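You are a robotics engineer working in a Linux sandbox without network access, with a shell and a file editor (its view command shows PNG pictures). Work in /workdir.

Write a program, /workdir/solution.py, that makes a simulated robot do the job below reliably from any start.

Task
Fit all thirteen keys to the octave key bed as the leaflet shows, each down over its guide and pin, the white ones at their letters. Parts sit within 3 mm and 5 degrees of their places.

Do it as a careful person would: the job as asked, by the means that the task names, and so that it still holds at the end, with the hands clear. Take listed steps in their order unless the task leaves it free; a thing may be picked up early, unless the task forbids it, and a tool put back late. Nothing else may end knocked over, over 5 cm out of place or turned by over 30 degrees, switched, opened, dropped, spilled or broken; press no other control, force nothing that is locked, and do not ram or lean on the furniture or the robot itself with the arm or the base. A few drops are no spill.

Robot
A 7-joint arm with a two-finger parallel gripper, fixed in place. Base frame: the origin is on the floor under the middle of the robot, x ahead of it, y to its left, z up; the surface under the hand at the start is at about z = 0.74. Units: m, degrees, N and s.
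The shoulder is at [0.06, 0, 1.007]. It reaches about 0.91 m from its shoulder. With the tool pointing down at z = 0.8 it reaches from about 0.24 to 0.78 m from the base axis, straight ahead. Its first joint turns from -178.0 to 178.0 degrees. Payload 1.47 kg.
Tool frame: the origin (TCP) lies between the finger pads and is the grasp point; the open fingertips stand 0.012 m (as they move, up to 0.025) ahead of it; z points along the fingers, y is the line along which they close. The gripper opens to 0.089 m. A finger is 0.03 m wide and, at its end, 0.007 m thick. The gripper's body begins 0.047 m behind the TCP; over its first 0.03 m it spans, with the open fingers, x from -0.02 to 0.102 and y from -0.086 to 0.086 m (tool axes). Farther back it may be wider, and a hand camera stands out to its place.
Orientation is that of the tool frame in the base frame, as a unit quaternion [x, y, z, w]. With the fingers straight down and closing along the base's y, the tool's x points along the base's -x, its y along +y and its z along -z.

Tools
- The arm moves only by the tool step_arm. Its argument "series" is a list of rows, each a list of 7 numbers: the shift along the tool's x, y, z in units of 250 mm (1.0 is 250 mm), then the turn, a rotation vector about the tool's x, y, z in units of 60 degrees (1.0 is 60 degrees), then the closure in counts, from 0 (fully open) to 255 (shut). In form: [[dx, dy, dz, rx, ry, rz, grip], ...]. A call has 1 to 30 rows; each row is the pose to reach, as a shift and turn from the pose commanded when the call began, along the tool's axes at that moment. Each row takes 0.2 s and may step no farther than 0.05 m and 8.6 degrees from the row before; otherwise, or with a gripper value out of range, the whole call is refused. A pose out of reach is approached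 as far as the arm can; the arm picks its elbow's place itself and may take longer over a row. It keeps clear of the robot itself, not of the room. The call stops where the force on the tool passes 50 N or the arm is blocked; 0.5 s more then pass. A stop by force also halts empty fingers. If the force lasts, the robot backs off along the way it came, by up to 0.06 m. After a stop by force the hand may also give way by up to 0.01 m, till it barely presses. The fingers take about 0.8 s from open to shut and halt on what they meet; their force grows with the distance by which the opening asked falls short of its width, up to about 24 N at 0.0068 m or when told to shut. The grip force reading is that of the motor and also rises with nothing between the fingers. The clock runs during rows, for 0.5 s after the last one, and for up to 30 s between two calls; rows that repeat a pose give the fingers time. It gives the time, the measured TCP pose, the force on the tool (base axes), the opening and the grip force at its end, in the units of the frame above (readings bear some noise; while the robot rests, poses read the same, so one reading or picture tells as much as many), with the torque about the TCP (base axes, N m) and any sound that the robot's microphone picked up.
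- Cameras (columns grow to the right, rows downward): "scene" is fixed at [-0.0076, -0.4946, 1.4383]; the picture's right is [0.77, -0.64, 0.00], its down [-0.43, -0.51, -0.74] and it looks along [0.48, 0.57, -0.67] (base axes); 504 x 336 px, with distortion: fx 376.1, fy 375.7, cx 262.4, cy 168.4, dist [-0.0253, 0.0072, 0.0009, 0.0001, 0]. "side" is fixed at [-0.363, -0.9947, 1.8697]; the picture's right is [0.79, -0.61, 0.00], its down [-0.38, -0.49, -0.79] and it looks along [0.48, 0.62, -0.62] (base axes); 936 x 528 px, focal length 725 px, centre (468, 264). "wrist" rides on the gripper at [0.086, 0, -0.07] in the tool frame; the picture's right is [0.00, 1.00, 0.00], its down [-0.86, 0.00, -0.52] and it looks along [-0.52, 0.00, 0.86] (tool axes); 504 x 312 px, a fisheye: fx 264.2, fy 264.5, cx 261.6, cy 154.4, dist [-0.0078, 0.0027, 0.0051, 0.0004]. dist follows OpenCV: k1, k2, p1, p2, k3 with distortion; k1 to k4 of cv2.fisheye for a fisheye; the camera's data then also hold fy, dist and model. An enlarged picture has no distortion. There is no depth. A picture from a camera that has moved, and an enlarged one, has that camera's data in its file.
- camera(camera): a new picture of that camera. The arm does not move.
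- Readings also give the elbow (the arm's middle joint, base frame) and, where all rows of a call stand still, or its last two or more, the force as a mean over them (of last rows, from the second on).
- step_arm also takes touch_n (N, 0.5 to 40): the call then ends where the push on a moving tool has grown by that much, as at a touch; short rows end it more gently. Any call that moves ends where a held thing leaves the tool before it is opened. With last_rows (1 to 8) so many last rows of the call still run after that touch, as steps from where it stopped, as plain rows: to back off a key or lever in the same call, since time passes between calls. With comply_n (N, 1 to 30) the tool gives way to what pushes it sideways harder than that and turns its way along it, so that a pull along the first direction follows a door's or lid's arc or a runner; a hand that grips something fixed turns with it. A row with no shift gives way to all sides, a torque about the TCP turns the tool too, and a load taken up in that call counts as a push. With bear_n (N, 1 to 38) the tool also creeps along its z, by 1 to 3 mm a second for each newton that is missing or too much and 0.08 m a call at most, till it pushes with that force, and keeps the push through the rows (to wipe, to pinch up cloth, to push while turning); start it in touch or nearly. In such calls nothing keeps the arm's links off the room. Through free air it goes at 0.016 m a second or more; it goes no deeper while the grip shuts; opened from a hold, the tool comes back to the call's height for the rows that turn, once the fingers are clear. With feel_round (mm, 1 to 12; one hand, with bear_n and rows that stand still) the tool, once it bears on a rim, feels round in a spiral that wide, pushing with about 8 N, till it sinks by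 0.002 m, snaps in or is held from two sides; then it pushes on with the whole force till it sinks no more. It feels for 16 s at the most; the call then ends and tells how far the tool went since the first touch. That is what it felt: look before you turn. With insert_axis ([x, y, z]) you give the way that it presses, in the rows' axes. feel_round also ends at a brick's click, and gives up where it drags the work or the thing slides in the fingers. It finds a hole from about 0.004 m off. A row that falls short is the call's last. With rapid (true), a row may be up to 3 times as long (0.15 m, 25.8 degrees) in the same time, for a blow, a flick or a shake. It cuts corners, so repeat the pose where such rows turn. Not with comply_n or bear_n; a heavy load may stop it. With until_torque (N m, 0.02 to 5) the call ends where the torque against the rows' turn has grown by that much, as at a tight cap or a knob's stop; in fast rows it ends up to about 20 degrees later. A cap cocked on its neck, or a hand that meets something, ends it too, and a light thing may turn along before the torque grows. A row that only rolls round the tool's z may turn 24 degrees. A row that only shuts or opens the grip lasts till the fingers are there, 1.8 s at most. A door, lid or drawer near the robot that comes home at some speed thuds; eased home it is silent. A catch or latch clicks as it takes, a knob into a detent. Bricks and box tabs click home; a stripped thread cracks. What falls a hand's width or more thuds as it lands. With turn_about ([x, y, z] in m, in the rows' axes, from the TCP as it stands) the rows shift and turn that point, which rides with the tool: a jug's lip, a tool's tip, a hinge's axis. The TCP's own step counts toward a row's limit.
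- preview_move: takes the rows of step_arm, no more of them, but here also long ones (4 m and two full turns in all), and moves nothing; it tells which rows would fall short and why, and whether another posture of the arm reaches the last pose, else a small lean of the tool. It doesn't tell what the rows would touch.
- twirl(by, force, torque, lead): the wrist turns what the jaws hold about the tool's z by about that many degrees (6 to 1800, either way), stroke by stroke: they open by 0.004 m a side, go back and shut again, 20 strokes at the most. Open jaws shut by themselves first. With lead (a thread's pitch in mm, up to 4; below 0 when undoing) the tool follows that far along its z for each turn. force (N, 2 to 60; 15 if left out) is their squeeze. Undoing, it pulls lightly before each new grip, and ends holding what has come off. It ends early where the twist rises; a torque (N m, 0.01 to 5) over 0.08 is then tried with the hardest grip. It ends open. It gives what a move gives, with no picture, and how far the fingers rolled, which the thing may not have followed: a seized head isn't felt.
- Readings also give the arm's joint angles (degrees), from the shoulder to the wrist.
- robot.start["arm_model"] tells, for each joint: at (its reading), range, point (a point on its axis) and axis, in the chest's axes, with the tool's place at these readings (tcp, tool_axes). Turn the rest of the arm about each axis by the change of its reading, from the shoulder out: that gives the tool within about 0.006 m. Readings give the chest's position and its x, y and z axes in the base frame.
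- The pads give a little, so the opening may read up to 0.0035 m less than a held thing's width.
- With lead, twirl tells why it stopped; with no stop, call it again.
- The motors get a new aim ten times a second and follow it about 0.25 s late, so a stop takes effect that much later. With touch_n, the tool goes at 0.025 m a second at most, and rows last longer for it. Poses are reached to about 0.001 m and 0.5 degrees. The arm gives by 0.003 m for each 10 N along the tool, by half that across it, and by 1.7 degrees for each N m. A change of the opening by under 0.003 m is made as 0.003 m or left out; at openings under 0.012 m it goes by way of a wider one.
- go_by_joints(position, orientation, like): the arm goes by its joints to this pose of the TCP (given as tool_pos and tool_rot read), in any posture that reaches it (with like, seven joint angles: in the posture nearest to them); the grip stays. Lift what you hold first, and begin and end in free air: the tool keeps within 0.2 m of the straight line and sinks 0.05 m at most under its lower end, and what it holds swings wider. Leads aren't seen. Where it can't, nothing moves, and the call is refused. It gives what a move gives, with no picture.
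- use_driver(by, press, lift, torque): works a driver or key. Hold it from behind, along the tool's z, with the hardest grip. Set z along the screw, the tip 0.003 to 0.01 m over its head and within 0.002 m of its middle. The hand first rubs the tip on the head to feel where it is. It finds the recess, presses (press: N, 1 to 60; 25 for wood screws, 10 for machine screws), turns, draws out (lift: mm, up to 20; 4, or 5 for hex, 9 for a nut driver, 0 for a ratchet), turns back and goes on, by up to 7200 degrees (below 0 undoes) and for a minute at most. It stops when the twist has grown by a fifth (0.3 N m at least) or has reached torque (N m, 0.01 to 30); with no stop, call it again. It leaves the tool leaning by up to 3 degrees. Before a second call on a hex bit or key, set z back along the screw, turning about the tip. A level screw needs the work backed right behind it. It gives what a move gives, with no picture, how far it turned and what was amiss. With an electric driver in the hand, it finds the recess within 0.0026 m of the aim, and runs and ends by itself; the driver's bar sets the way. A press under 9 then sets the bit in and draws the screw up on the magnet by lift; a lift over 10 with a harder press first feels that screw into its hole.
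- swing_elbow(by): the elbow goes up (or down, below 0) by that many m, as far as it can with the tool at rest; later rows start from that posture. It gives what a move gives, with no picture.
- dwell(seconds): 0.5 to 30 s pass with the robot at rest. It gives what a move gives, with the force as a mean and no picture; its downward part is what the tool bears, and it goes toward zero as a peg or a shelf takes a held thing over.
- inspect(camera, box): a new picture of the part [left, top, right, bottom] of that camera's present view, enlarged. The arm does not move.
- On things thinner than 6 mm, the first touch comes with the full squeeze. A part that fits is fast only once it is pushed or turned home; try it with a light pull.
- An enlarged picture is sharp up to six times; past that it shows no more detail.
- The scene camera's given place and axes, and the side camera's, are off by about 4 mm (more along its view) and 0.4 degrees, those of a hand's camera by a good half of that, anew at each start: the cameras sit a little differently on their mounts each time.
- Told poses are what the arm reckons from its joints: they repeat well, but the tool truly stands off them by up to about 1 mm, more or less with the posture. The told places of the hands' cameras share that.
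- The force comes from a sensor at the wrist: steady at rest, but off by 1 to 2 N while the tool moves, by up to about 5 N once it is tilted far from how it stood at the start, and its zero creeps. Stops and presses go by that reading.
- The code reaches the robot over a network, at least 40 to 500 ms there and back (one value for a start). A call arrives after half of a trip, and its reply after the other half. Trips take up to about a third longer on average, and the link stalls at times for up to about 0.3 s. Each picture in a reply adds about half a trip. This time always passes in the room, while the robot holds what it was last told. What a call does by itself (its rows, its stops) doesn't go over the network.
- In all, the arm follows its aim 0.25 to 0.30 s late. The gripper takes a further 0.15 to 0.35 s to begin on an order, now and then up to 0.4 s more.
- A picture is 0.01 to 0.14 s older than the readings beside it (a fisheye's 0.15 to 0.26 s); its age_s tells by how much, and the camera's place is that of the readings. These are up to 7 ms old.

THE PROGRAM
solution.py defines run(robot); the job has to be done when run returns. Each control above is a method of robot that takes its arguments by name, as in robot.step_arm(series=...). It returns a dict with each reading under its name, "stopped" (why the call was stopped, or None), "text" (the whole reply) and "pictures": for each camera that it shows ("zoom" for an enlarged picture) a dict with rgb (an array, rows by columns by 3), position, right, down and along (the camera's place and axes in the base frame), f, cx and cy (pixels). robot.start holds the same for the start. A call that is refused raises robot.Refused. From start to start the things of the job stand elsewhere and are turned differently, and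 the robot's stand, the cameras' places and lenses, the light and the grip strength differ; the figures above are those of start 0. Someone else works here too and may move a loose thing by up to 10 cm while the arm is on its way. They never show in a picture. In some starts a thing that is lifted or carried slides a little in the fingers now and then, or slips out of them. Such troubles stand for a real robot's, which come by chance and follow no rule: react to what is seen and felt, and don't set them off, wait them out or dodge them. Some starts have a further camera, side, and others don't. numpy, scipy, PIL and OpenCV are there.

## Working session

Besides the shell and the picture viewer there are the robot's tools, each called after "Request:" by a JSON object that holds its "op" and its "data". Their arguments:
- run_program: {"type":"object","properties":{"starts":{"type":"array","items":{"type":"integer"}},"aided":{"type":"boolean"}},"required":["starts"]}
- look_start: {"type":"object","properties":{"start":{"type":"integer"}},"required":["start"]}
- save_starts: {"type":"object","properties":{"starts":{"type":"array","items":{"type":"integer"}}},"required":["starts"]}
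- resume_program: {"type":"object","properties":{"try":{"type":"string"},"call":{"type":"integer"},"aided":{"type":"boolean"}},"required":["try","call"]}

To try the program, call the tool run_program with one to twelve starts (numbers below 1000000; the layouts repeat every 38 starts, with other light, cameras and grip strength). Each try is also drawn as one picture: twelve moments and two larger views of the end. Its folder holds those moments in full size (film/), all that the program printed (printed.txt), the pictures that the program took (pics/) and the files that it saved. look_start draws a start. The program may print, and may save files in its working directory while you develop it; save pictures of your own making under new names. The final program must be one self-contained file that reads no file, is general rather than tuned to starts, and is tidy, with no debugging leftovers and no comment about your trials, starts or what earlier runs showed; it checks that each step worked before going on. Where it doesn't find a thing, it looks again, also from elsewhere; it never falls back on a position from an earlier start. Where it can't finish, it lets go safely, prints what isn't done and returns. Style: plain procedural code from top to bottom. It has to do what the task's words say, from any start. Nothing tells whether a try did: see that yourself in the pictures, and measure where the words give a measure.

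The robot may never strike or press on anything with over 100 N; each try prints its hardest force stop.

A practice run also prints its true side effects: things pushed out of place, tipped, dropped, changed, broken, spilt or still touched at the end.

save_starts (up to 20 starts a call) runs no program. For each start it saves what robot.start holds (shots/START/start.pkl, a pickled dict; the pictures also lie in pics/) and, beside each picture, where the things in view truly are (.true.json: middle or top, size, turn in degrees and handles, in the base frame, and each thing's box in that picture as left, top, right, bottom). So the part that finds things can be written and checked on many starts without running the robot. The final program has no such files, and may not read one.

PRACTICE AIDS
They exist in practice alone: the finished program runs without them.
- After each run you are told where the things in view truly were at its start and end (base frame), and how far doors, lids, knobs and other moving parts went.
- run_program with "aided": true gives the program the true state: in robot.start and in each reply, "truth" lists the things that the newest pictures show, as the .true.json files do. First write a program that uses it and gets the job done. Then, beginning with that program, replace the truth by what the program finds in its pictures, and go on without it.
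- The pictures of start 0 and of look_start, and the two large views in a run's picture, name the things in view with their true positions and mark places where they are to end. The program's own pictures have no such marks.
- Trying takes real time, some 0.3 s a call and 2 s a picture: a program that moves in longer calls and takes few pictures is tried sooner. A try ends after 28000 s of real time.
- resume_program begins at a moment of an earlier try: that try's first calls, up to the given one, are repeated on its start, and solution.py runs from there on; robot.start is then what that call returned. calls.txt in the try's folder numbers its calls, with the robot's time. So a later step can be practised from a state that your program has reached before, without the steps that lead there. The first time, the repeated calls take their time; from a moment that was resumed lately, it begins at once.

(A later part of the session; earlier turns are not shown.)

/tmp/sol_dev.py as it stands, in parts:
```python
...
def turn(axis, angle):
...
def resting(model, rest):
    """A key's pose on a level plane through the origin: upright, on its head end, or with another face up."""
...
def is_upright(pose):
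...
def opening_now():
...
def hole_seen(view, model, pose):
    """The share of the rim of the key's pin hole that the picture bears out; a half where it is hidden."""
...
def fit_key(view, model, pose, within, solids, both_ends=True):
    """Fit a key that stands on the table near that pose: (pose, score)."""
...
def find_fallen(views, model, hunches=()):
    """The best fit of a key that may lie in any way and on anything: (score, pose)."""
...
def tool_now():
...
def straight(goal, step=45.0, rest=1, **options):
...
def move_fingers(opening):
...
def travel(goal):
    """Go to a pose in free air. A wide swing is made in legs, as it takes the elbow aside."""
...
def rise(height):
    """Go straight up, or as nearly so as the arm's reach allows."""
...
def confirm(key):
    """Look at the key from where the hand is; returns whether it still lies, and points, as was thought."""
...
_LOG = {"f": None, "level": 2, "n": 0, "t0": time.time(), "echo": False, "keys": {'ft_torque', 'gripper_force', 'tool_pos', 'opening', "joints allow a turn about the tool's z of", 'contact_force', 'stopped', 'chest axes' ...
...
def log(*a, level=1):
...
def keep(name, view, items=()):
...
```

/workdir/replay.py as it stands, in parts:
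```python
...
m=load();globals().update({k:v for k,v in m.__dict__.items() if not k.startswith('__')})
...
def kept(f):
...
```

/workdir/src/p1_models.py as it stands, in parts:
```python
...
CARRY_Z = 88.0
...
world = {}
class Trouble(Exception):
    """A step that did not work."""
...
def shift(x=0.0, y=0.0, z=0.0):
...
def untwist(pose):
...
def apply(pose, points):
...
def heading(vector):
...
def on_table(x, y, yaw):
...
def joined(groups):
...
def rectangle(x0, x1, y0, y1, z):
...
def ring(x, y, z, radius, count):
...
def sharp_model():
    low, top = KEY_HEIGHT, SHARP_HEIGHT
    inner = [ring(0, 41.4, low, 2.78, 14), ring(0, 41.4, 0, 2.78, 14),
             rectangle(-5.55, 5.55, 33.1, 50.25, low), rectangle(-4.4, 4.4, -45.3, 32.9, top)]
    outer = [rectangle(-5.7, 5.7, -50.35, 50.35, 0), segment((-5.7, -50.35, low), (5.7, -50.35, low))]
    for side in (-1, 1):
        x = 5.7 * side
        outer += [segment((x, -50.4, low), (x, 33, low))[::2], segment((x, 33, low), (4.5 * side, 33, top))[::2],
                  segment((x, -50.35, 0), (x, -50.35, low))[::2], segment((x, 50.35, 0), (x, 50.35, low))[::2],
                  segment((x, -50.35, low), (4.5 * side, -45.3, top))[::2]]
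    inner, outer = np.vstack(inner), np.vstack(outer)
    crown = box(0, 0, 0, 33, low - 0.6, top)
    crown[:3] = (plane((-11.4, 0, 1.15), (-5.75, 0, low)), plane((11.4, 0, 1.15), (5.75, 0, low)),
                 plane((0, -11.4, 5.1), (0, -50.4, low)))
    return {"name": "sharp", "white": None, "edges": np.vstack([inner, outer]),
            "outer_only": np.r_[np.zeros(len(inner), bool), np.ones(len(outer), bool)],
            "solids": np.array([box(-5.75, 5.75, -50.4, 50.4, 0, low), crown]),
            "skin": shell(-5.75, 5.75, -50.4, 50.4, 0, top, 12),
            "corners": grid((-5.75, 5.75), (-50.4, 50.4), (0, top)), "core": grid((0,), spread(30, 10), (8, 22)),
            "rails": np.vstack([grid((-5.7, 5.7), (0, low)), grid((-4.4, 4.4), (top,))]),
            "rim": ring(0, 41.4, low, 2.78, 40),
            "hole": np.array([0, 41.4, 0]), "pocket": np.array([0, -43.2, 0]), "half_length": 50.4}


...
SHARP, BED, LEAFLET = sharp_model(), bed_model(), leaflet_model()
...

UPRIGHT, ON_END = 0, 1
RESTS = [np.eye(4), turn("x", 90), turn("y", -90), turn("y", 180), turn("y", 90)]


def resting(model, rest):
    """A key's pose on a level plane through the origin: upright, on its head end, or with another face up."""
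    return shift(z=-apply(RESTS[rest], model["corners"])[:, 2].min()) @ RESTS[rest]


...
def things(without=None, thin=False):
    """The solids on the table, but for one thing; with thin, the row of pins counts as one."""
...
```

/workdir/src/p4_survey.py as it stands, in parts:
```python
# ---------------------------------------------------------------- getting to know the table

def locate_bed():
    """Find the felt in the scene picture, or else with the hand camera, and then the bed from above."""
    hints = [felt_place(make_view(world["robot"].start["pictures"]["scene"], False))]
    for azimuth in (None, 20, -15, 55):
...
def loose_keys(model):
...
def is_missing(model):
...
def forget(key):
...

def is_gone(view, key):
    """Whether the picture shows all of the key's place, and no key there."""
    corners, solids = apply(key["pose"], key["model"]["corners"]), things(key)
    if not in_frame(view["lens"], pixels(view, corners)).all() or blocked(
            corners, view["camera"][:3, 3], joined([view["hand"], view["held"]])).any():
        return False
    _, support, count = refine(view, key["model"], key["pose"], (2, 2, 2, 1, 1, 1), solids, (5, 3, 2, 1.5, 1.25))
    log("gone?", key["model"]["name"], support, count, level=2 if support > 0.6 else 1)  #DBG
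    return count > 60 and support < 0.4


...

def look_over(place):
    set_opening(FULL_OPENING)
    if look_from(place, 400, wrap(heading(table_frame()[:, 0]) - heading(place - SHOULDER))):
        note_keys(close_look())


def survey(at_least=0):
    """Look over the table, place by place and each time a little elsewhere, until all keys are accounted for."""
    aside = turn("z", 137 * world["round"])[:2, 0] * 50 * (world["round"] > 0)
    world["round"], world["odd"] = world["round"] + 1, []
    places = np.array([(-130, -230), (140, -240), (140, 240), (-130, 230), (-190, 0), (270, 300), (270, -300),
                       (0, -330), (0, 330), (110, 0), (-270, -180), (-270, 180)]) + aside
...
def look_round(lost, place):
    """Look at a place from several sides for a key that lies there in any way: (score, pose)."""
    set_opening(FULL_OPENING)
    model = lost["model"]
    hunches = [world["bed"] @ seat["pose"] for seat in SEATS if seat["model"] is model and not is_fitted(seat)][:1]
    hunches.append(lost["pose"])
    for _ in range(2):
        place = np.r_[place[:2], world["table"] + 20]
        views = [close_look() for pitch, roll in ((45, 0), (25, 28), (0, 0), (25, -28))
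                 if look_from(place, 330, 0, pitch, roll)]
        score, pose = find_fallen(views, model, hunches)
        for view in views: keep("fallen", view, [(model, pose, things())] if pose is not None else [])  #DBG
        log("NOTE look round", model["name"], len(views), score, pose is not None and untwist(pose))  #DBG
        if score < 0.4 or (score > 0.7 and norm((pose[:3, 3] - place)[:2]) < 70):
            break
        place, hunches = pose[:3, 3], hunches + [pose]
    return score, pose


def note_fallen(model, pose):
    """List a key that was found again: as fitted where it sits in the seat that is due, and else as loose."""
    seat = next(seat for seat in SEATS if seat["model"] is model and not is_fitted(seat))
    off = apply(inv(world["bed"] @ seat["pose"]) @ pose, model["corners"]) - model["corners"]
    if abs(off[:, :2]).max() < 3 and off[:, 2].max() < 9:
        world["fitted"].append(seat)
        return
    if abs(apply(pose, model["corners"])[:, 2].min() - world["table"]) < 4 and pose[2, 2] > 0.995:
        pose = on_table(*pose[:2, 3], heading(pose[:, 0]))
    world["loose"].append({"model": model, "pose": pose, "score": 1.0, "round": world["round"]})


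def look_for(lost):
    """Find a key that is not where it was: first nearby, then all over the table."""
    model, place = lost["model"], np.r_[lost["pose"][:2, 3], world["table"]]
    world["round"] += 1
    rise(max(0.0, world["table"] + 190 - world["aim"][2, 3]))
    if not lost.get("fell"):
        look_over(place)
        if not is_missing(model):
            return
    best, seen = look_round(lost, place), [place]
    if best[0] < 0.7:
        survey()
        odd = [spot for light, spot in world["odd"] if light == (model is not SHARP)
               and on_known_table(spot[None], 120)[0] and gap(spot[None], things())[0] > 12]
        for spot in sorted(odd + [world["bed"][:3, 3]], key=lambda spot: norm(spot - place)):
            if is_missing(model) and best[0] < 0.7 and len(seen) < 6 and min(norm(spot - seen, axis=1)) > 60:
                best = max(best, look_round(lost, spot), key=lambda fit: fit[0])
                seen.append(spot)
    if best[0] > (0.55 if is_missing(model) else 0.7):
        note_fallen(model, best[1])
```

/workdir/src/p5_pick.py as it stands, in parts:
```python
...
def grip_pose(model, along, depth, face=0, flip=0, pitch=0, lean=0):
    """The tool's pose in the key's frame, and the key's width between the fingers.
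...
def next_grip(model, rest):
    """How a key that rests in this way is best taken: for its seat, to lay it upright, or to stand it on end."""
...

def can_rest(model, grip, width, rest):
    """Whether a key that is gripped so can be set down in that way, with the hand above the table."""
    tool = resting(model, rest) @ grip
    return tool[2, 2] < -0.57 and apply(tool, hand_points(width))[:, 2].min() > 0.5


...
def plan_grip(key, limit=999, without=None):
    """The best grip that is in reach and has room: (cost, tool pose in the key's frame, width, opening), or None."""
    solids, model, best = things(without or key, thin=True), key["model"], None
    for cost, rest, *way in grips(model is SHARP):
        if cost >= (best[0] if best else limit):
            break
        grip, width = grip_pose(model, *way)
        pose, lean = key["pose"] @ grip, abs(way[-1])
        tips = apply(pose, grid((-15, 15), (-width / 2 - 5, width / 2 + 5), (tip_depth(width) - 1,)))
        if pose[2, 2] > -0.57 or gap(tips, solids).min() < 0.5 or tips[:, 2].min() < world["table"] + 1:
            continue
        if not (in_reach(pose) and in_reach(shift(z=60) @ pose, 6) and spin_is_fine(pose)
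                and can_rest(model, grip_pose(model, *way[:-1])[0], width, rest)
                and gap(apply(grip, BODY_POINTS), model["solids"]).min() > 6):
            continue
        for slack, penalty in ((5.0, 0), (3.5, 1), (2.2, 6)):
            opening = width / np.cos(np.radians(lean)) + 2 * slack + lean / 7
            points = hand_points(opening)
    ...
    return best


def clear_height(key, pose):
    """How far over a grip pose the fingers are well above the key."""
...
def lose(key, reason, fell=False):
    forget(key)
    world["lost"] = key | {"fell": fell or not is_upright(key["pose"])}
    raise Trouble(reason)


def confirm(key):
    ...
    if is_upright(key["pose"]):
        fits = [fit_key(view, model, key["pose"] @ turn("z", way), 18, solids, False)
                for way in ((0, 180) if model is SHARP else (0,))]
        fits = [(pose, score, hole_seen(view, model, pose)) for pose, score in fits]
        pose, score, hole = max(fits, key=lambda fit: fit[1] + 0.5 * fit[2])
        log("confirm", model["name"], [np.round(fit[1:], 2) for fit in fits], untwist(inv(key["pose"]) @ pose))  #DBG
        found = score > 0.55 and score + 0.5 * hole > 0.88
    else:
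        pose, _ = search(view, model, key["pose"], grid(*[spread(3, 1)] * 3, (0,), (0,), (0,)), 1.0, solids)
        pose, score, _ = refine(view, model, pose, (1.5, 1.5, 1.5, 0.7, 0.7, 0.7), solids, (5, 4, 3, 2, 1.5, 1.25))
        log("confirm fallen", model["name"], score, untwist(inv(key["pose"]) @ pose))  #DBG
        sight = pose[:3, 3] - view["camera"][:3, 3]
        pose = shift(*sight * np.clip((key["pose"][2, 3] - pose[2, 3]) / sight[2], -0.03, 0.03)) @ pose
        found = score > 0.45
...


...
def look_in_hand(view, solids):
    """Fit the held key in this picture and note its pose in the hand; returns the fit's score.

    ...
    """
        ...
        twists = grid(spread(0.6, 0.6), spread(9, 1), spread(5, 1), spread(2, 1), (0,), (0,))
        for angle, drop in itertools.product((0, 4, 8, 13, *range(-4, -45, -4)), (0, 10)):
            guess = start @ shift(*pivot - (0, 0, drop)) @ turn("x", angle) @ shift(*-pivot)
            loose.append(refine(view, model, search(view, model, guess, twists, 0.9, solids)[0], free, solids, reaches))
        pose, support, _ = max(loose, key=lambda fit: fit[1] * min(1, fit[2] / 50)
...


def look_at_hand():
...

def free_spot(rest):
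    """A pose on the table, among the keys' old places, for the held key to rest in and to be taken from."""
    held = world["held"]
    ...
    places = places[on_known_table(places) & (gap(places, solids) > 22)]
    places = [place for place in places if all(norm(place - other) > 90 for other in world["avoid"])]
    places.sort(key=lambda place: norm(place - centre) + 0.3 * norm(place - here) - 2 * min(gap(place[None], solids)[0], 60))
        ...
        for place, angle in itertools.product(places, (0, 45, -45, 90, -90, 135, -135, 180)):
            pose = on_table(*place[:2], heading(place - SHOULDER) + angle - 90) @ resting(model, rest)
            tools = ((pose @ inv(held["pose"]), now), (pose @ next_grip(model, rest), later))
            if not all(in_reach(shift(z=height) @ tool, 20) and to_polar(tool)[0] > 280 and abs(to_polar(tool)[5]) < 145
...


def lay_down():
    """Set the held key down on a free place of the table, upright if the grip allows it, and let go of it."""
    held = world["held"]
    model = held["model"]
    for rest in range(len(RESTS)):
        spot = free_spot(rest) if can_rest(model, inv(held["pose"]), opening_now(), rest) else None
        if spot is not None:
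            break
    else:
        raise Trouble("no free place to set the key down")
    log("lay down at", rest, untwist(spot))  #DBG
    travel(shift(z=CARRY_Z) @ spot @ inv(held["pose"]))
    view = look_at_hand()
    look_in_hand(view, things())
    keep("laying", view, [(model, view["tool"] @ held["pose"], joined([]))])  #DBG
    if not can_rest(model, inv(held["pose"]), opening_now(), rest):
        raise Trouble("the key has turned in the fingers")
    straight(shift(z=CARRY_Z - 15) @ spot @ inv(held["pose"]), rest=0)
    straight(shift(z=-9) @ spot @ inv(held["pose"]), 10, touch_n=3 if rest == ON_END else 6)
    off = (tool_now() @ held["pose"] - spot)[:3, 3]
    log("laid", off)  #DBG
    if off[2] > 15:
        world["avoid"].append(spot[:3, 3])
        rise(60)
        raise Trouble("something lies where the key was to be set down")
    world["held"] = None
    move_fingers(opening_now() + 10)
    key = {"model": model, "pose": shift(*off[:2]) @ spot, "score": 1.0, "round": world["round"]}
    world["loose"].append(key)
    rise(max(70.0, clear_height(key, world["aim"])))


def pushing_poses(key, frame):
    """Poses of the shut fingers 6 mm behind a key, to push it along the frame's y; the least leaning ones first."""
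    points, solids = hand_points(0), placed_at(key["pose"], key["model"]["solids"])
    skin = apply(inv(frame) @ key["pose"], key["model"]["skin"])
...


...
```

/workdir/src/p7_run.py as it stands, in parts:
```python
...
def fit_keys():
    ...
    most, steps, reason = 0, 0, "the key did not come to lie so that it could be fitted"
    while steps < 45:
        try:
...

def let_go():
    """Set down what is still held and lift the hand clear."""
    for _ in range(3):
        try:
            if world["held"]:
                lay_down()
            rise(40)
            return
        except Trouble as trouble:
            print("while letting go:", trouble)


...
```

View /tmp/m.png

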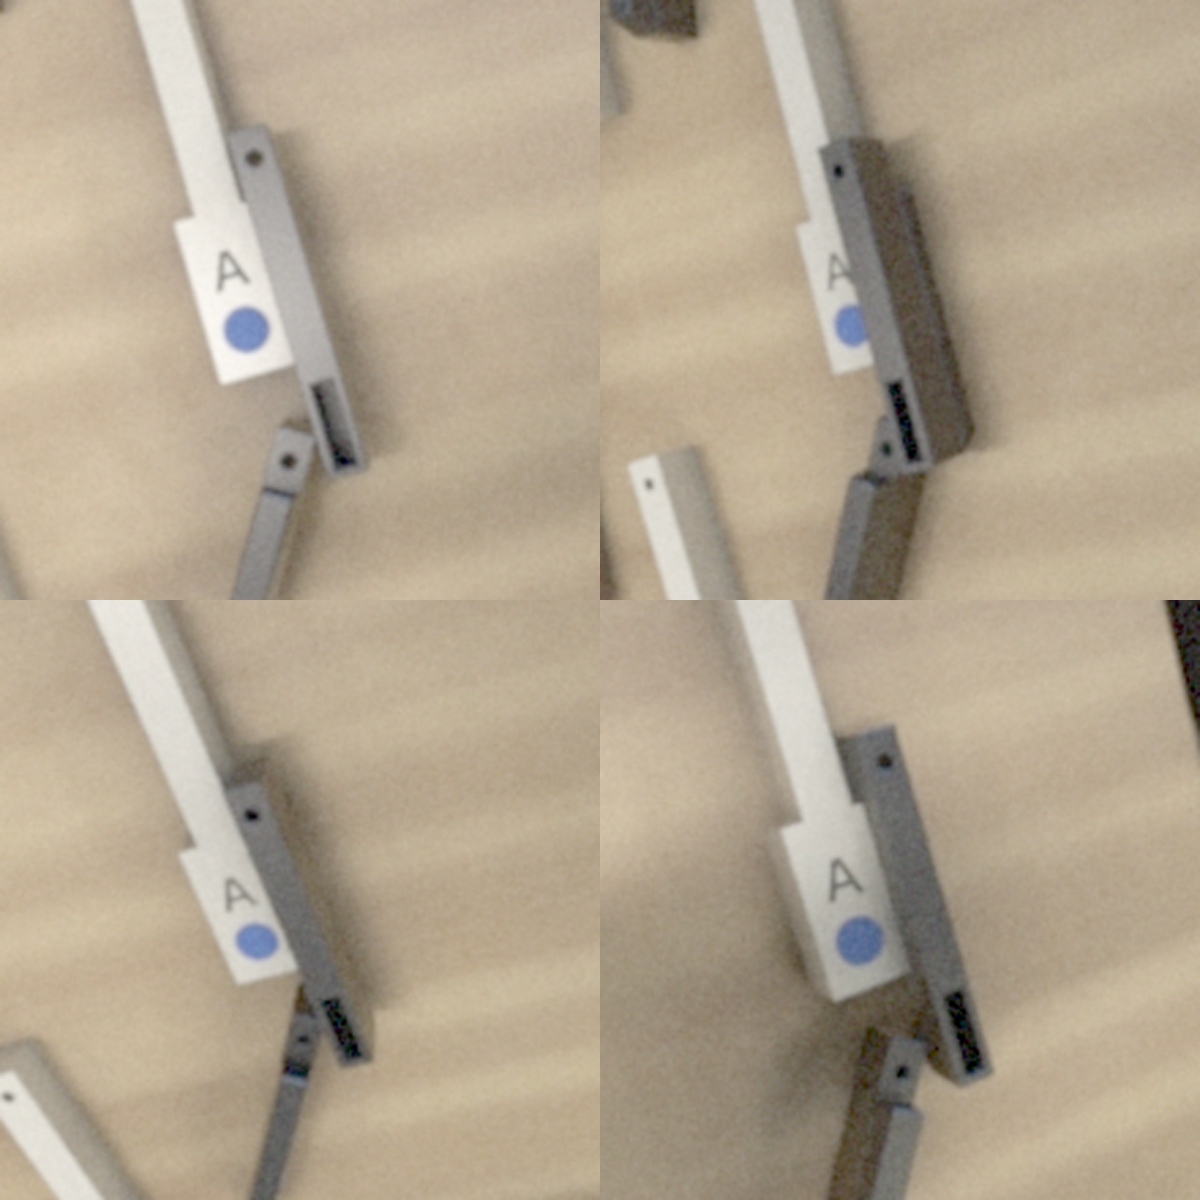

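```bash
cd /workdir && cat > /tmp/ff3.py <<'E'
import time,sys,os
from replay import *
m._LOG['echo']=True;m._LOG['level']=1
def test(run,ns,model,drop=None):
    vs=[kept(glob.glob(f'runs/{run}/dbg/{n:03d}_*.pkl')[0])[0] for n in ns]
    t=time.time();sc,p=find_fallen(vs,model);print(run,ns,round(sc,2),untwist(p), p[:3,1],p[:3,2],round(time.time()-t,1))
    return vs,p
for ns in ([16,17,18,19],[20,21,22,23],[59,60,61,62],[94,95,96,97]):
    vs,p=test('026_start66',ns,SHARP)
E
OMP_NUM_THREADS=1 python3 - < /tmp/ff3.py > /tmp/before.txt 2>&1 &
sleep 3
python3 - <<'E'
import re
f='/workdir/src/p1_models.py';s=open(f).read()
s=s.replace("""    inner = [ring(0, 41.4, low, 2.78, 14), ring(0, 41.4, 0, 2.78, 14),
""","""    inner = [ring(0, 41.4, low, 2.78, 14), ring(0, 41.4, 0, 2.45, 14), rectangle(-3.5, 3.5, -48.3, -22.5, 0),
""")
open(f,'w').write(s)
E
OMP_NUM_THREADS=1 python3 - < /tmp/ff3.py; wait; echo BEFORE; cat /tmp/before.txt
```

```text
fallen 24 [0.69, 0.69, 0.69, 0.69, 0.69, 0.69, 0.67, 0.67, 0.67, 0.66, 0.5, 0.49] turned [0.67, 0.0, 0.43, 0.0, 0.47, 0.0, 0.47, 0.0]
026_start66 [16, 17, 18, 19] 0.69 [ 468.81  254.39  770.99  -69.   -164.98   -0.41] [ 0.71  0.7  -0.  ] [-0.02  0.01 -1.  ] 6.2
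fallen 20 [0.72, 0.71, 0.71, 0.71, 0.71, 0.7, 0.7, 0.56, 0.56, 0.52, 0.5, 0.5] turned [0.7, 0.0, 0.42, 0.42, 0.5, 0.0, 0.5, 0.0]
026_start66 [20, 21, 22, 23] 0.72 [ 468.85  254.35  770.37  -69.08 -165.63    0.17] [ 0.71  0.7  -0.01] [-0.01  0.   -1.  ] 5.6
fallen 27 [0.38, 0.37, 0.0, 0.0, 0.0, 0.0, 0.0, 0.0, 0.0, 0.0, 0.0, 0.0] turned [0.0, 0.0, 0.0, 0.0, 0.0, 0.0, 0.0, 0.0]
026_start66 [59, 60, 61, 62] 0.38 [310.84 235.93 761.64 -93.1   37.72 111.18] [-0.66 -0.75  0.04] [-0.73  0.66  0.16] 7.2
fallen 32 [0.76, 0.76, 0.76, 0.76, 0.76, 0.76, 0.76, 0.75, 0.75, 0.75, 0.75, 0.74] turned [0.73, 0.42, 0.51, 0.39, 0.59, 0.27, 0.52, 0.33]
026_start66 [94, 95, 96, 97] 0.76 [ 179.65  361.45  770.17 -175.03  -41.74    0.96] [ 0.45 -0.89 -0.  ] [-0.01 -0.   -1.  ] 9.9
BEFORE
fallen 24 [0.7, 0.69, 0.69, 0.68, 0.68, 0.67, 0.67, 0.64, 0.64, 0.51, 0.51, 0.49] turned [0.68, 0.0, 0.0, 0.0, 0.67, 0.0, 0.48, 0.0]
026_start66 [16, 17, 18, 19] 0.7 [ 468.78  254.3   770.34  -68.56 -164.24   -1.8 ] [0.71 0.7  0.01] [-0.02  0.03 -1.  ] 5.6
fallen 20 [0.69, 0.68, 0.68, 0.68, 0.68, 0.68, 0.67, 0.67, 0.67, 0.5, 0.46, 0.42] turned [0.68, 0.0, 0.41, 0.0, 0.68, 0.0, 0.5, 0.0]
026_start66 [20, 21, 22, 23] 0.69 [ 468.8   254.44  769.88  -69.15 -165.57   -0.25] [ 0.71  0.7  -0.  ] [-0.01  0.01 -1.  ] 4.7
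fallen 27 [0.32, 0.27, 0.25, 0.0, 0.0, 0.0, 0.0, 0.0, 0.0, 0.0, 0.0, 0.0] turned [0.0, 0.0, 0.0, 0.0, 0.27, 0.0, 0.0, 0.0]
026_start66 [59, 60, 61, 62] 0.32 [ 126.8    15.05  744.97 -116.16   10.8   123.56] [-0.21 -0.98 -0.03] [-0.98  0.21  0.06] 7.1
fallen 32 [0.78, 0.78, 0.78, 0.77, 0.77, 0.77, 0.77, 0.77, 0.77, 0.76, 0.75, 0.75] turned [0.78, 0.32, 0.5, 0.36, 0.77, 0.35, 0.51, 0.34]
026_start66 [94, 95, 96, 97] 0.78 [ 179.7   361.36  769.68   41.32 -175.02    0.5 ] [-0.45  0.89 -0.  ] [-0.   -0.01 -1.  ] 8.7
```

```bash
cd /workdir && cat > /tmp/ud.py <<'E'
from replay import *
import sys
m._LOG['level']=0
n=0;rows=[]
fs=sorted(glob.glob('runs/02[1346]_start*/dbg/*confirm.pkl'))
half=int(os.environ['H'])
for f in fs[half::2]:
    try: v,items=kept(f)
    except Exception as e: continue
    model,pose,solids=items[0]
    if model is not SHARP or not is_upright(pose): continue
    up=[fit_key(v,model,pose@turn('z',w),18,solids,False) for w in (0,180)]
    up=[(s,hole_seen(v,model,p)) for p,s in up]
    dn=[fit_key(v,model,pose@turn('z',w)@resting(model,3),18,solids,False)[1] for w in (0,180)]
    s,h=max(up,key=lambda x:x[0]+.5*x[1])
    rows.append((round(max(dn)-s,2),f[5:],round(s,2),round(h,2),np.round(dn,2)))
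rows.sort(key=lambda r:-r[0])
for r in rows[:26]: print(*r)
print(len(rows))
E
H=0 OMP_NUM_THREADS=1 python3 - < /tmp/ud.py > /tmp/a0.txt 2>&1 & H=1 OMP_NUM_THREADS=1 python3 - < /tmp/ud.py > /tmp/a1.txt 2>&1; wait; cat /tmp/a0.txt /tmp/a1.txt | sort -rn | head -45
```

```text
134
130
0.44 026_start66/dbg/092_confirm.pkl 0.47 0.78 [0.64 0.91]
0.36 026_start66/dbg/057_confirm.pkl 0.0 0.5 [0.36 0.  ]
0.32 026_start66/dbg/075_confirm.pkl 0.48 1.0 [0.8  0.53]
0.26 026_start66/dbg/083_confirm.pkl 0.47 1.0 [0.73 0.51]
0.26 026_start66/dbg/077_confirm.pkl 0.43 1.0 [0.69 0.52]
0.26 026_start66/dbg/073_confirm.pkl 0.46 1.0 [0.72 0.59]
0.22 026_start66/dbg/079_confirm.pkl 0.48 1.0 [0.7  0.47]
0.21 026_start66/dbg/071_confirm.pkl 0.56 0.8 [0.77 0.5 ]
0.19 026_start66/dbg/065_confirm.pkl 0.46 0.75 [0.65 0.49]
0.17 026_start66/dbg/089_confirm.pkl 0.65 0.65 [0.61 0.81]
0.17 026_start66/dbg/069_confirm.pkl 0.54 1.0 [0.71 0.56]
0.16 026_start66/dbg/087_confirm.pkl 0.5 0.97 [0.66 0.55]
0.12 026_start66/dbg/085_confirm.pkl 0.53 1.0 [0.65 0.52]
0.0 026_start66/dbg/081_confirm.pkl 0.0 0.23 [0. 0.]
0.0 026_start66/dbg/067_confirm.pkl 0.0 0.5 [0. 0.]
-0.09 026_start66/dbg/045_confirm.pkl 0.6 0.88 [0.49 0.51]
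-0.09 021_start2/dbg/034_confirm.pkl 0.7 0.95 [0.6  0.45]
-0.11 026_start66/dbg/052_confirm.pkl 0.74 1.0 [0.63 0.41]
-0.13 023_start15/dbg/016_confirm.pkl 0.59 0.82 [0.46 0.33]
-0.14 024_start42/dbg/021_confirm.pkl 0.74 1.0 [0.54 0.6 ]
-0.15 026_start66/dbg/050_confirm.pkl 0.78 1.0 [0.63 0.48]
-0.15 023_start21/dbg/040_confirm.pkl 0.77 1.0 [0.61 0.51]
-0.15 023_start18/dbg/021_confirm.pkl 0.57 0.88 [0.36 0.42]
-0.16 024_start29/dbg/020_confirm.pkl 0.65 0.93 [0.45 0.48]
-0.17 026_start69/dbg/020_confirm.pkl 0.56 0.8 [0.39 0.31]
-0.17 026_start66/dbg/035_confirm.pkl 0.74 1.0 [0.57 0.54]
-0.18 026_start66/dbg/015_confirm.pkl 0.66 0.93 [0.48 0.44]
-0.18 023_start18/dbg/033_confirm.pkl 0.62 1.0 [0.44 0.28]
-0.18 021_start3/dbg/019_confirm.pkl 0.55 0.85 [0.37 0.37]
-0.19 026_start60/dbg/020_confirm.pkl 0.72 1.0 [0.44 0.53]
-0.19 026_start58/dbg/016_confirm.pkl 0.62 0.57 [0.34 0.43]
-0.19 023_start21/dbg/020_confirm.pkl 0.67 1.0 [0.   0.48]
-0.2 026_start69/dbg/035_confirm.pkl 0.6 1.0 [0.4 0.3]
-0.2 024_start34/dbg/032_confirm.pkl 0.62 0.9 [0.42 0.38]
-0.2 024_start34/dbg/022_confirm.pkl 0.66 1.0 [0.35 0.46]
-0.2 024_start29/dbg/015_confirm.pkl 0.73 1.0 [0.52 0.53]
-0.2 021_start9/dbg/033_confirm.pkl 0.63 0.72 [0.32 0.43]
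-0.2 021_start3/dbg/021_confirm.pkl 0.62 1.0 [0.39 0.42]
-0.2 021_start2/dbg/029_confirm.pkl 0.67 0.95 [0.47 0.44]
-0.21 026_start60/dbg/030_confirm.pkl 0.74 0.8 [0.53 0.47]
-0.21 023_start21/dbg/035_confirm.pkl 0.7 1.0 [0.48 0.33]
-0.21 023_start11/dbg/025_confirm.pkl 0.66 1.0 [0.46 0.36]
-0.22 023_start17/dbg/016_confirm.pkl 0.64 0.9 [0.42 0.35]
```

```bash
cd /workdir && grep -n -E "TROUBLE|NOTE|lay down|laid|grip |gripped|SLID|in hand|=====|confirm|kept dbg/.*laying" runs/026_start64/log.txt | awk '/===== A$/{f=1} f' | cut -c1-200 | head -70
```

```text
828:[496.5|340] ===== A
829:[496.5|340] grip A 0.00 [ -0.   -48.    36.9  127.28 127.28   0.  ] 32.60
833:[502.3|342] confirm A [array([0.95, 0.5 ])] [-0.03 -0.01  0.28 -0.01 -0.01  0.02]
834:[502.3|342] kept dbg/067_confirm
841:[508.7|346] gripped 22.40 22.60 20.90 [ 0.66 -0.01  0.64 -0.23 -0.02  0.28]
843:[510.1|347] TROUBLE the key slipped out of the fingers
864:[526.5|357] NOTE look round A 4 0.95 [ 539.6  -233.82  740.07   -0.47    0.28  104.52]
865:[526.5|357] ===== A
866:[526.5|357] grip A 0.00 [ -0.   -48.    36.9  127.28 127.28   0.  ] 32.60
870:[544.2|359] confirm A [array([0.98, 0.5 ])] [ 0.11  0.11  0.34 -0.01 -0.   -0.01]
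871:[544.2|359] kept dbg/072_confirm
878:[550.6|363] gripped 22.80 22.60 21.20 [-0.27 -0.06 -0.14 -0.21 -0.14  0.27]
880:[552.4|364] TROUBLE the key slipped out of the fingers
901:[568.0|374] NOTE look round A 4 0.86 [ 618.47 -242.9   759.18 -163.78   74.46    0.4 ]
919:[590.6|382] NOTE look round A 4 0.87 [ 618.77 -242.6   759.56  163.84  -74.54   -0.08]
920:[590.6|382] ===== A
921:[590.6|382] grip A 86.33 [  1.7   54.21 -11.31  31.3  -31.3   85.99] 20.40
927:[611.7|385] confirm fallen A 0.85 [ 0.11  0.26  0.02 -0.1   0.08 -0.03]
928:[611.7|385] kept dbg/081_confirm
935:[618.2|389] gripped 13.20 13.40 20.60 [ 0.46 -0.24 -0.13 -0.07 -0.36 -0.02]
937:[619.8|390] lay down at 1 [429.54 -91.21 814.82  89.52 -10.88 -10.88]
942:[625.2|393] in hand A 0.81 73 [-0.06 -0.88  0.14  0.04  0.    0.09] free 1.00 [-0.04  0.14  0.33  0.01 -0.03 -0.03]
943:[625.2|393] kept dbg/082_laying
946:[627.9|395] laid [-1.21 -0.61 54.57]
948:[629.3|396] TROUBLE something lies where the key was to be set down
949:[629.3|396] lay down at 1 [ 369.54 -111.21  814.82   89.03  -15.51  -15.51]
953:[630.8|398] in hand A 0.20 75 [-0.29  0.23 -0.   -0.03 -0.    0.31] free 0.42 [ 0.06 -3.83 -0.01 -0.94 -0.01  0.61]
954:[630.8|398] SLID 0.55 [ 0.47 -6.85 -1.32  5.49 -0.01  0.16]
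955:[630.8|398] kept dbg/083_laying
958:[634.3|400] laid [-0.4  -0.54 54.51]
960:[635.7|401] TROUBLE something lies where the key was to be set down
961:[635.7|401] lay down at 1 [ 309.54 -131.21  814.82   88.08  -21.74  -21.74]
965:[637.2|403] in hand A 0.20 76 [ 0.15  0.02  0.01 -0.03 -0.01 -0.13] free 0.36 [ 0.45 -1.13  0.45 -0.79 -0.01  0.37]
966:[637.2|403] SLID 0.54 [ 0.05 -7.58 -1.41  5.5  -0.   -0.07]
967:[637.2|403] kept dbg/084_laying
970:[640.3|405] laid [-0.32 -0.34 54.43]
972:[641.8|406] TROUBLE something lies where the key was to be set down
973:[641.8|406] lay down at 1 [529.54  68.79 814.82  89.83   6.55   6.55]
977:[644.6|408] in hand A 0.19 73 [-0.32  0.21 -0.   -0.03 -0.    0.27] free 0.35 [-0.13 -0.8   0.34 -0.6  -0.   -0.  ]
978:[644.6|408] SLID 0.53 [ 0.07 -7.11 -1.25  5.45  0.   -0.1 ]
979:[644.6|408] kept dbg/085_laying
982:[647.9|410] laid [-0.13 -0.15 54.4 ]
984:[649.3|411] TROUBLE something lies where the key was to be set down
985:[649.3|411] lay down at 1 [529.54 148.79 814.82  89.23  13.8   13.8 ]
989:[651.0|413] in hand A 0.16 75 [-0.23  0.14  0.01 -0.03  0.    0.33] free 0.38 [ 0.02 -3.56 -0.05 -0.9  -0.01  0.61]
990:[651.0|413] SLID 0.56 [ 0.09 -6.96 -1.25  5.46  0.   -0.12]
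991:[651.0|413] kept dbg/086_laying
994:[654.5|415] laid [-0.07  0.61 48.35]
996:[655.9|416] TROUBLE something lies where the key was to be set down
997:[655.9|416] lay down at 1 [369.54 228.79 814.82  86.67  28.55  28.55]
1001:[657.9|418] in hand A 0.59 76 [ 0.07 -0.35 -0.01  0.    0.01 -0.07] free 0.62 [-0.   -0.27 -0.02  0.01  0.02  0.01]
1002:[657.9|418] SLID 0.73 [ -0.78 -10.91  -6.77  10.63  -0.02   0.24]
1003:[657.9|418] kept dbg/087_laying
1006:[662.3|420] laid [ 0.09 -0.2  35.34]
1008:[663.7|421] TROUBLE something lies where the key was to be set down
1009:[663.7|421] lay down at 1 [289.54 228.79 814.82  84.94  35.1   35.1 ]
1013:[665.3|423] in hand A 0.66 134 [-0.09  0.03  0.   -0.   -0.02  0.12] free 0.66 [-0.01  0.05 -0.   -0.   -0.02  0.01]
1014:[665.3|423] kept dbg/088_laying
1017:[668.8|425] laid [-0.36  0.43 35.3 ]
1019:[670.1|426] TROUBLE something lies where the key was to be set down
1020:[670.1|426] lay down at 1 [429.54 248.79 814.82  87.12  26.59  26.59]
1026:[673.4|429] in hand A 0.67 134 [-0.01  0.13 -0.03  0.01 -0.01  0.02] free 0.67 [ 0.01  0.03 -0.    0.   -0.01  0.01]
1027:[673.4|429] kept dbg/089_laying
1030:[676.9|431] laid [ 0.33  0.19 35.16]
1032:[678.3|432] TROUBLE something lies where the key was to be set down
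1033:[678.3|432] lay down at 1 [349.54 288.79 814.82  84.94  35.12  35.12]
1037:[679.9|434] in hand A 0.66 134 [-0.01  0.08 -0.06  0.02 -0.04  0.01] free 0.66 [ 0.    0.04 -0.01  0.   -0.03  0.01]
1038:[679.9|434] kept dbg/090_laying
1041:[683.3|436] laid [ 0.32  0.22 35.36]
1043:[684.7|437] TROUBLE something lies where the key was to be set down
```

```bash
cd /workdir && python3 mont.py /tmp/m.png 3 520 runs/026_start64/dbg/08{2,3,8}_laying.jpg
```

```text
(no output)
```

View /tmp/m.png

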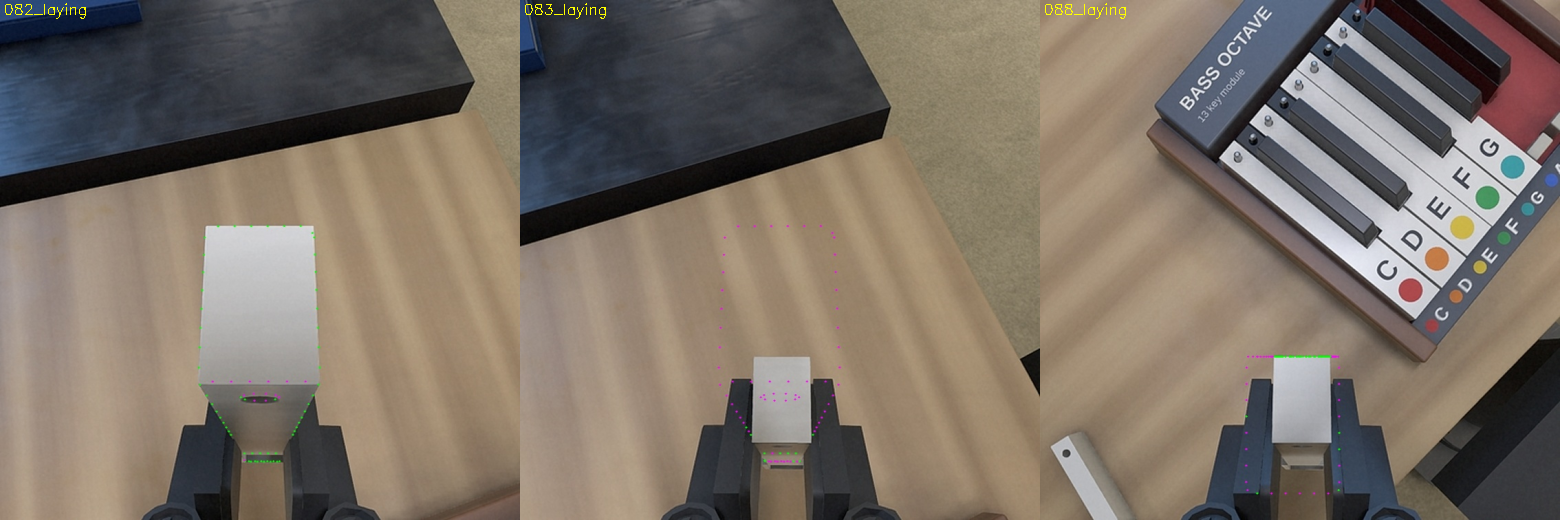

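```bash
cd /workdir && cp -r src tmp/src_026 && python3 - <<'E'
def sub(f,a,b):
    f='/workdir/src/'+f;s=open(f).read();assert s.count(a)==1,(f,a,s.count(a));open(f,'w').write(s.replace(a,b))
sub('p1_models.py','''UPRIGHT, ON_END = 0, 1
''','''UPRIGHT, ON_END, UPSIDE_DOWN = 0, 1, 3
''')
sub('p1_models.py','''def resting(model, rest):
    """A key's pose on a level plane through the origin: upright, on its head end, or with another face up."""
    return shift(z=-apply(RESTS[rest], model["corners"])[:, 2].min()) @ RESTS[rest]
''','''def lowest(model, pose):
    return apply(pose, model["corners"])[:, 2].min()


def resting(model, rest):
    """A key's pose on a level plane through the origin: upright, on its head end, or with another face up."""
    return shift(z=-lowest(model, RESTS[rest])) @ RESTS[rest]
''')
sub('p4_survey.py','''    if abs(apply(pose, model["corners"])[:, 2].min() - world["table"]) < 4 and pose[2, 2] > 0.995:
        pose = on_table(*pose[:2, 3], heading(pose[:, 0]))
    world["loose"].append({"model": model, "pose": pose, "score": 1.0, "round": world["round"]})
''','''    if abs(lowest(model, pose) - world["table"]) < 4 and pose[2, 2] > 0.995:
        pose = on_table(*pose[:2, 3], heading(pose[:, 0]))
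    forget_keys_at(model, pose)
    world["loose"].append({"model": model, "pose": pose, "score": 1.0, "round": world["round"]})
''')
sub('p4_survey.py','''def is_gone(view, key):''','''def forget_keys_at(model, pose):
    """Take the keys of this kind that are listed along that pose off the list."""
    for key in loose_keys(model):
        apart = apply(inv(pose) @ key["pose"], model["corners"].mean(0)) - model["corners"].mean(0)
        if norm(apart * (1, 0.5, 1)) < 11 and abs(key["pose"][:3, 1] @ pose[:3, 1]) > 0.97:
            forget(key)


def is_gone(view, key):''')
sub('p4_survey.py','''        if score < 0.4 or (score > 0.7 and''','''        if score < 0.4 or (score > SURE and''')
sub('p4_survey.py','''        look_over(place)
        if not is_missing(model):
            return
    best, seen = look_round(lost, place), [place]
    if best[0] < 0.7:
        survey()
''','''        look_over(place)
        if lost.get("denied"):
            forget_keys_at(model, lost["pose"])
        if not is_missing(model):
            return
    best, seen = look_round(lost, place), [place]
    if best[0] < SURE:
        survey()
        if best[0] > LIKELY:
            forget_keys_at(model, best[1])
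''')
sub('p4_survey.py','''and best[0] < 0.7 and len(seen)''','''and best[0] < SURE and len(seen)''')
sub('p4_survey.py','''(0.55 if is_missing(model) else 0.7)''','''(LIKELY if is_missing(model) else SURE)''')
sub('p4_survey.py','''# ---------------------------------------------------------------- getting to know the table
''','''# ---------------------------------------------------------------- getting to know the table

SURE, LIKELY = 0.65, 0.55

''')
sub('p5_pick.py','''key | {"fell": fell or not is_upright(key["pose"])}
    raise''','''key | {"fell": fell or not is_upright(key["pose"]), "denied": True}
    raise''')
sub('p5_pick.py','''        fits = [fit_key(view, model, key["pose"] @ turn("z", way), 18, solids, False)
                for way in ((0, 180) if model is SHARP else (0,))]
''','''        guesses = [key["pose"] @ turn("z", way) for way in ((0, 180) if model is SHARP else (0,))]
        fits = [fit_key(view, model, guess, 18, solids, False) for guess in guesses]
''')
sub('p5_pick.py','''        found = score > 0.55 and score + 0.5 * hole > 0.88
''','''        found = score > 0.55 and score + 0.5 * hole > 0.88
        for guess in guesses * (model is SHARP):
            overturned, support = fit_key(view, model, guess @ resting(model, UPSIDE_DOWN), 18, solids, False)
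            if support > max(score + 0.03, 0.62):
                log("NOTE upside down", support)  #DBG
                pose, score, found = overturned, support, True
''')
sub('p5_pick.py','''def can_rest(model, grip, width, rest):
    """Whether a key that is gripped so can be set down in that way, with the hand above the table."""
    tool = resting(model, rest) @ grip
    return''','''def is_above_table(tool, width):
    """Whether the hand, in this pose over a level plane through the origin, comes from above and is clear of it."""
    return''')
sub('p5_pick.py','''can_rest(model, grip_pose(model, *way[:-1])[0], width, rest)''','''is_above_table(resting(model, rest) @ grip_pose(model, *way[:-1])[0], width)''')
sub('p5_pick.py','''        for angle, drop in itertools.product((0, 4, 8, 13, *range(-4, -45, -4)), (0, 10)):
            guess = start @ shift(*pivot - (0, 0, drop)) @ turn("x", angle) @ shift(*-pivot)
            loose''','''        guesses = [start @ shift(*pivot - (0, 0, drop)) @ turn("x", angle) @ shift(*-pivot)
                   for angle in (0, 4, 8, 13, *range(-4, -45, -4)) for drop in (0, 10)]
        if abs(start[2, 1]) > 0.5:
            guesses += [start @ shift(y=-np.sign(start[2, 1]) * slide) for slide in range(8, 90, 8)]
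        for guess in guesses:
            loose''')
sub('p5_pick.py','''def free_spot(rest):
    """A pose on the table, among the keys' old places, for the held key to rest in and to be taken from."""''','''def free_spot(lie, grip):
    """A pose on the table, among the keys' old places, where the held key can lie so and be taken with that grip."""''')
sub('p5_pick.py','''for other in world["avoid"])]''','''for other in world["avoid"][-3:])]''')
sub('p5_pick.py''',''' + angle - 90) @ resting(model, rest)
            tools = ((pose @ inv(held["pose"]), now), (pose @ next_grip(model, rest), later))''',''' + angle - 90) @ lie
            tools = ((pose @ inv(held["pose"]), now), (pose @ grip, later))''')
s=open('/workdir/src/p5_pick.py').read()
a=s.index('def lay_down():');b=s.index('def pushing_poses')
s=s[:a]+'''def lay_down():
    """Set the held key down on a free place of the table, upright if the grip allows it, and let go of it."""
    held = world["held"]
    model, hanging = held["model"], turn("x", 180) @ held["pose"]
    ways = [(resting(model, rest), next_grip(model, rest)) for rest in range(len(RESTS))]
    ways.append((shift(z=-lowest(model, hanging)) @ hanging, inv(held["pose"])))
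    for lie, grip in ways:
        spot = free_spot(lie, grip) if is_above_table(lie @ inv(held["pose"]), opening_now()) else None
        if spot is not None:
            break
    else:
        raise Trouble("no free place to set the key down")
    log("lay down at", untwist(spot))  #DBG
    travel(shift(z=CARRY_Z) @ spot @ inv(held["pose"]))
    view = look_at_hand()
    look_in_hand(view, things())
    keep("laying", view, [(model, view["tool"] @ held["pose"], joined([]))])  #DBG
    if not is_above_table(lie @ inv(held["pose"]), opening_now()):
        raise Trouble("the key has turned in the fingers")
    straight(shift(z=CARRY_Z - 15) @ spot @ inv(held["pose"]), rest=0)
    straight(shift(z=-9) @ spot @ inv(held["pose"]), 10, touch_n=3 if abs(lie[2, 1]) > 0.5 else 6)
    log("laid", (tool_now() @ held["pose"] - spot)[:3, 3])  #DBG
    if height_of_held() > 15 and look_in_hand(look_at_hand(), things()) > 0.75 and height_of_held() > 15:
        world["avoid"].append(spot[:3, 3])
        rise(60)
        raise Trouble("something lies where the key was to be set down")
    off = (tool_now() @ held["pose"] - spot)[:2, 3]
    key = {"model": model, "pose": shift(*off) @ spot, "score": 1.0, "round": world["round"]}
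    world["held"] = None
    move_fingers(opening_now() + 10)
    world["loose"].append(key)
    rise(max(70.0, clear_height(key, world["aim"])))


'''+s[b:]
s=s.replace('''def free_spot(lie, grip):''','''def height_of_held():
    return lowest(world["held"]["model"], tool_now() @ world["held"]["pose"]) - world["table"]


def free_spot(lie, grip):''')
open('/workdir/src/p5_pick.py','w').write(s)
sub('p7_run.py','steps < 45','steps < 90')
sub('p7_run.py','''    """Set down what is still held and lift the hand clear."""
    for _ in range(3):
        try:
            if world["held"]:
                lay_down()
            rise(40)
            return
        except Trouble as trouble:
            print("while letting go:", trouble)
''','''    """Set down what is still held, at the worst right under the hand, and lift the hand clear."""
    for _ in range(3):
        with contextlib.suppress(Trouble):
            if world["held"]:
                lay_down()
    with contextlib.suppress(Trouble):
        if world["held"]:
            straight(shift(z=-height_of_held() - 10) @ world["aim"], 10, touch_n=3)
            world["held"] = None
            move_fingers(opening_now() + 10)
        rise(60)
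''')
E
grep -n "can_rest" src/*.py; cat > /tmp/ih.py <<'E'
from replay import *
m._LOG['level']=1
v,items=kept('runs/026_start64/dbg/082_laying.pkl');p0=world['held']['pose'].copy()
for n in (82,83,84,85,86,87,88,89):
    v,items=kept(f'runs/026_start64/dbg/{n:03d}_laying.pkl')
    world['held']['pose']=p0.copy()
    import time;t=time.time()
    print(n,look_in_hand(v,things()),time.time()-t)
E
OMP_NUM_THREADS=1 python3 - < /tmp/ih.py
```

```text
in hand A 0.92 73 [-0.05 -0.18  0.12  0.04 -0.01 -0.03] free 0.90 [ 0.02  0.49 -1.15  1.08 -0.02  0.  ]
82 0.9178082191780822 0.01164865493774414
in hand A 0.20 75 [-0.29  0.23 -0.   -0.03 -0.    0.31] free 0.42 [ 0.06 -3.83 -0.01 -0.94 -0.01  0.61]
SLID 0.91 [  0.02 -53.84   1.11   0.2   -0.03   0.07]
83 0.9080459770114943 0.9073779582977295
in hand A 0.20 76 [ 0.15  0.02  0.01 -0.03 -0.01 -0.13] free 0.36 [ 0.45 -1.13  0.45 -0.79 -0.01  0.37]
SLID 0.94 [  0.05 -53.52   1.26   0.1   -0.01   0.11]
84 0.9425287356321839 1.057060956954956
in hand A 0.19 73 [-0.32  0.21 -0.   -0.03 -0.    0.27] free 0.35 [-0.13 -0.8   0.34 -0.6  -0.   -0.  ]
SLID 0.93 [  0.59 -82.95   0.74   2.92  -0.04   0.  ]
85 0.9310344827586207 1.0169508457183838
in hand A 0.16 75 [-0.23  0.14  0.01 -0.03  0.    0.33] free 0.38 [ 0.02 -3.56 -0.05 -0.9  -0.01  0.61]
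SLID 0.84 [ -0.03 -55.41   0.73   0.1   -0.     0.04]
86 0.8390804597701149 0.9981997013092041
in hand A 0.30 73 [-0.25  0.11  0.   -0.02 -0.02  0.21] free 0.49 [ 0.08 -0.09  0.57 -0.67 -0.04  0.14]
SLID 0.77 [ -0.09 -55.53   0.91  -0.12  -0.03  -0.02]
87 0.7701149425287356 0.8682374954223633
in hand A 0.25 76 [ 0.16 -0.37  0.02 -0.01  0.   -0.12] free 0.51 [ 0.59 -1.76  0.26 -0.86 -0.    0.15]
SLID 0.86 [  0.1  -53.25   1.27   0.15  -0.     0.15]
88 0.8620689655172413 0.8978233337402344
in hand A 0.23 74 [ 0.07 -0.2   0.   -0.01 -0.01 -0.15] free 0.39 [-0.09 -1.05  0.62 -0.93 -0.   -0.12]
SLID 0.85 [ -0.4  -55.4    2.81   2.7   -0.08  -0.25]
89 0.8461538461538461 0.9065446853637695
```

```bash
cd /workdir && sed -i 's/for slide in range(8, 90, 8)/for slide in range(8, 65, 8)/' src/p5_pick.py && python3 build.py && cp solution.py tmp/sol_027.py; cat sm.sh
```

```text
2104 lines
#!/bin/bash
# sm.sh RUN...: summary of runs
for r in "$@"; do for d in /workdir/runs/$r*; do echo "## $(basename $d) $(tail -1 $d/log.txt | cut -d']' -f1)"; grep -E "TROUBLE|TEXT|lay down at|touch on|look_from|NOTE" $d/log.txt | sed 's/np.float64//g; s/  */ /g; s/\[ /[/g' | cut -c1-${W:-150} | head -${N:-14}; done; done
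```

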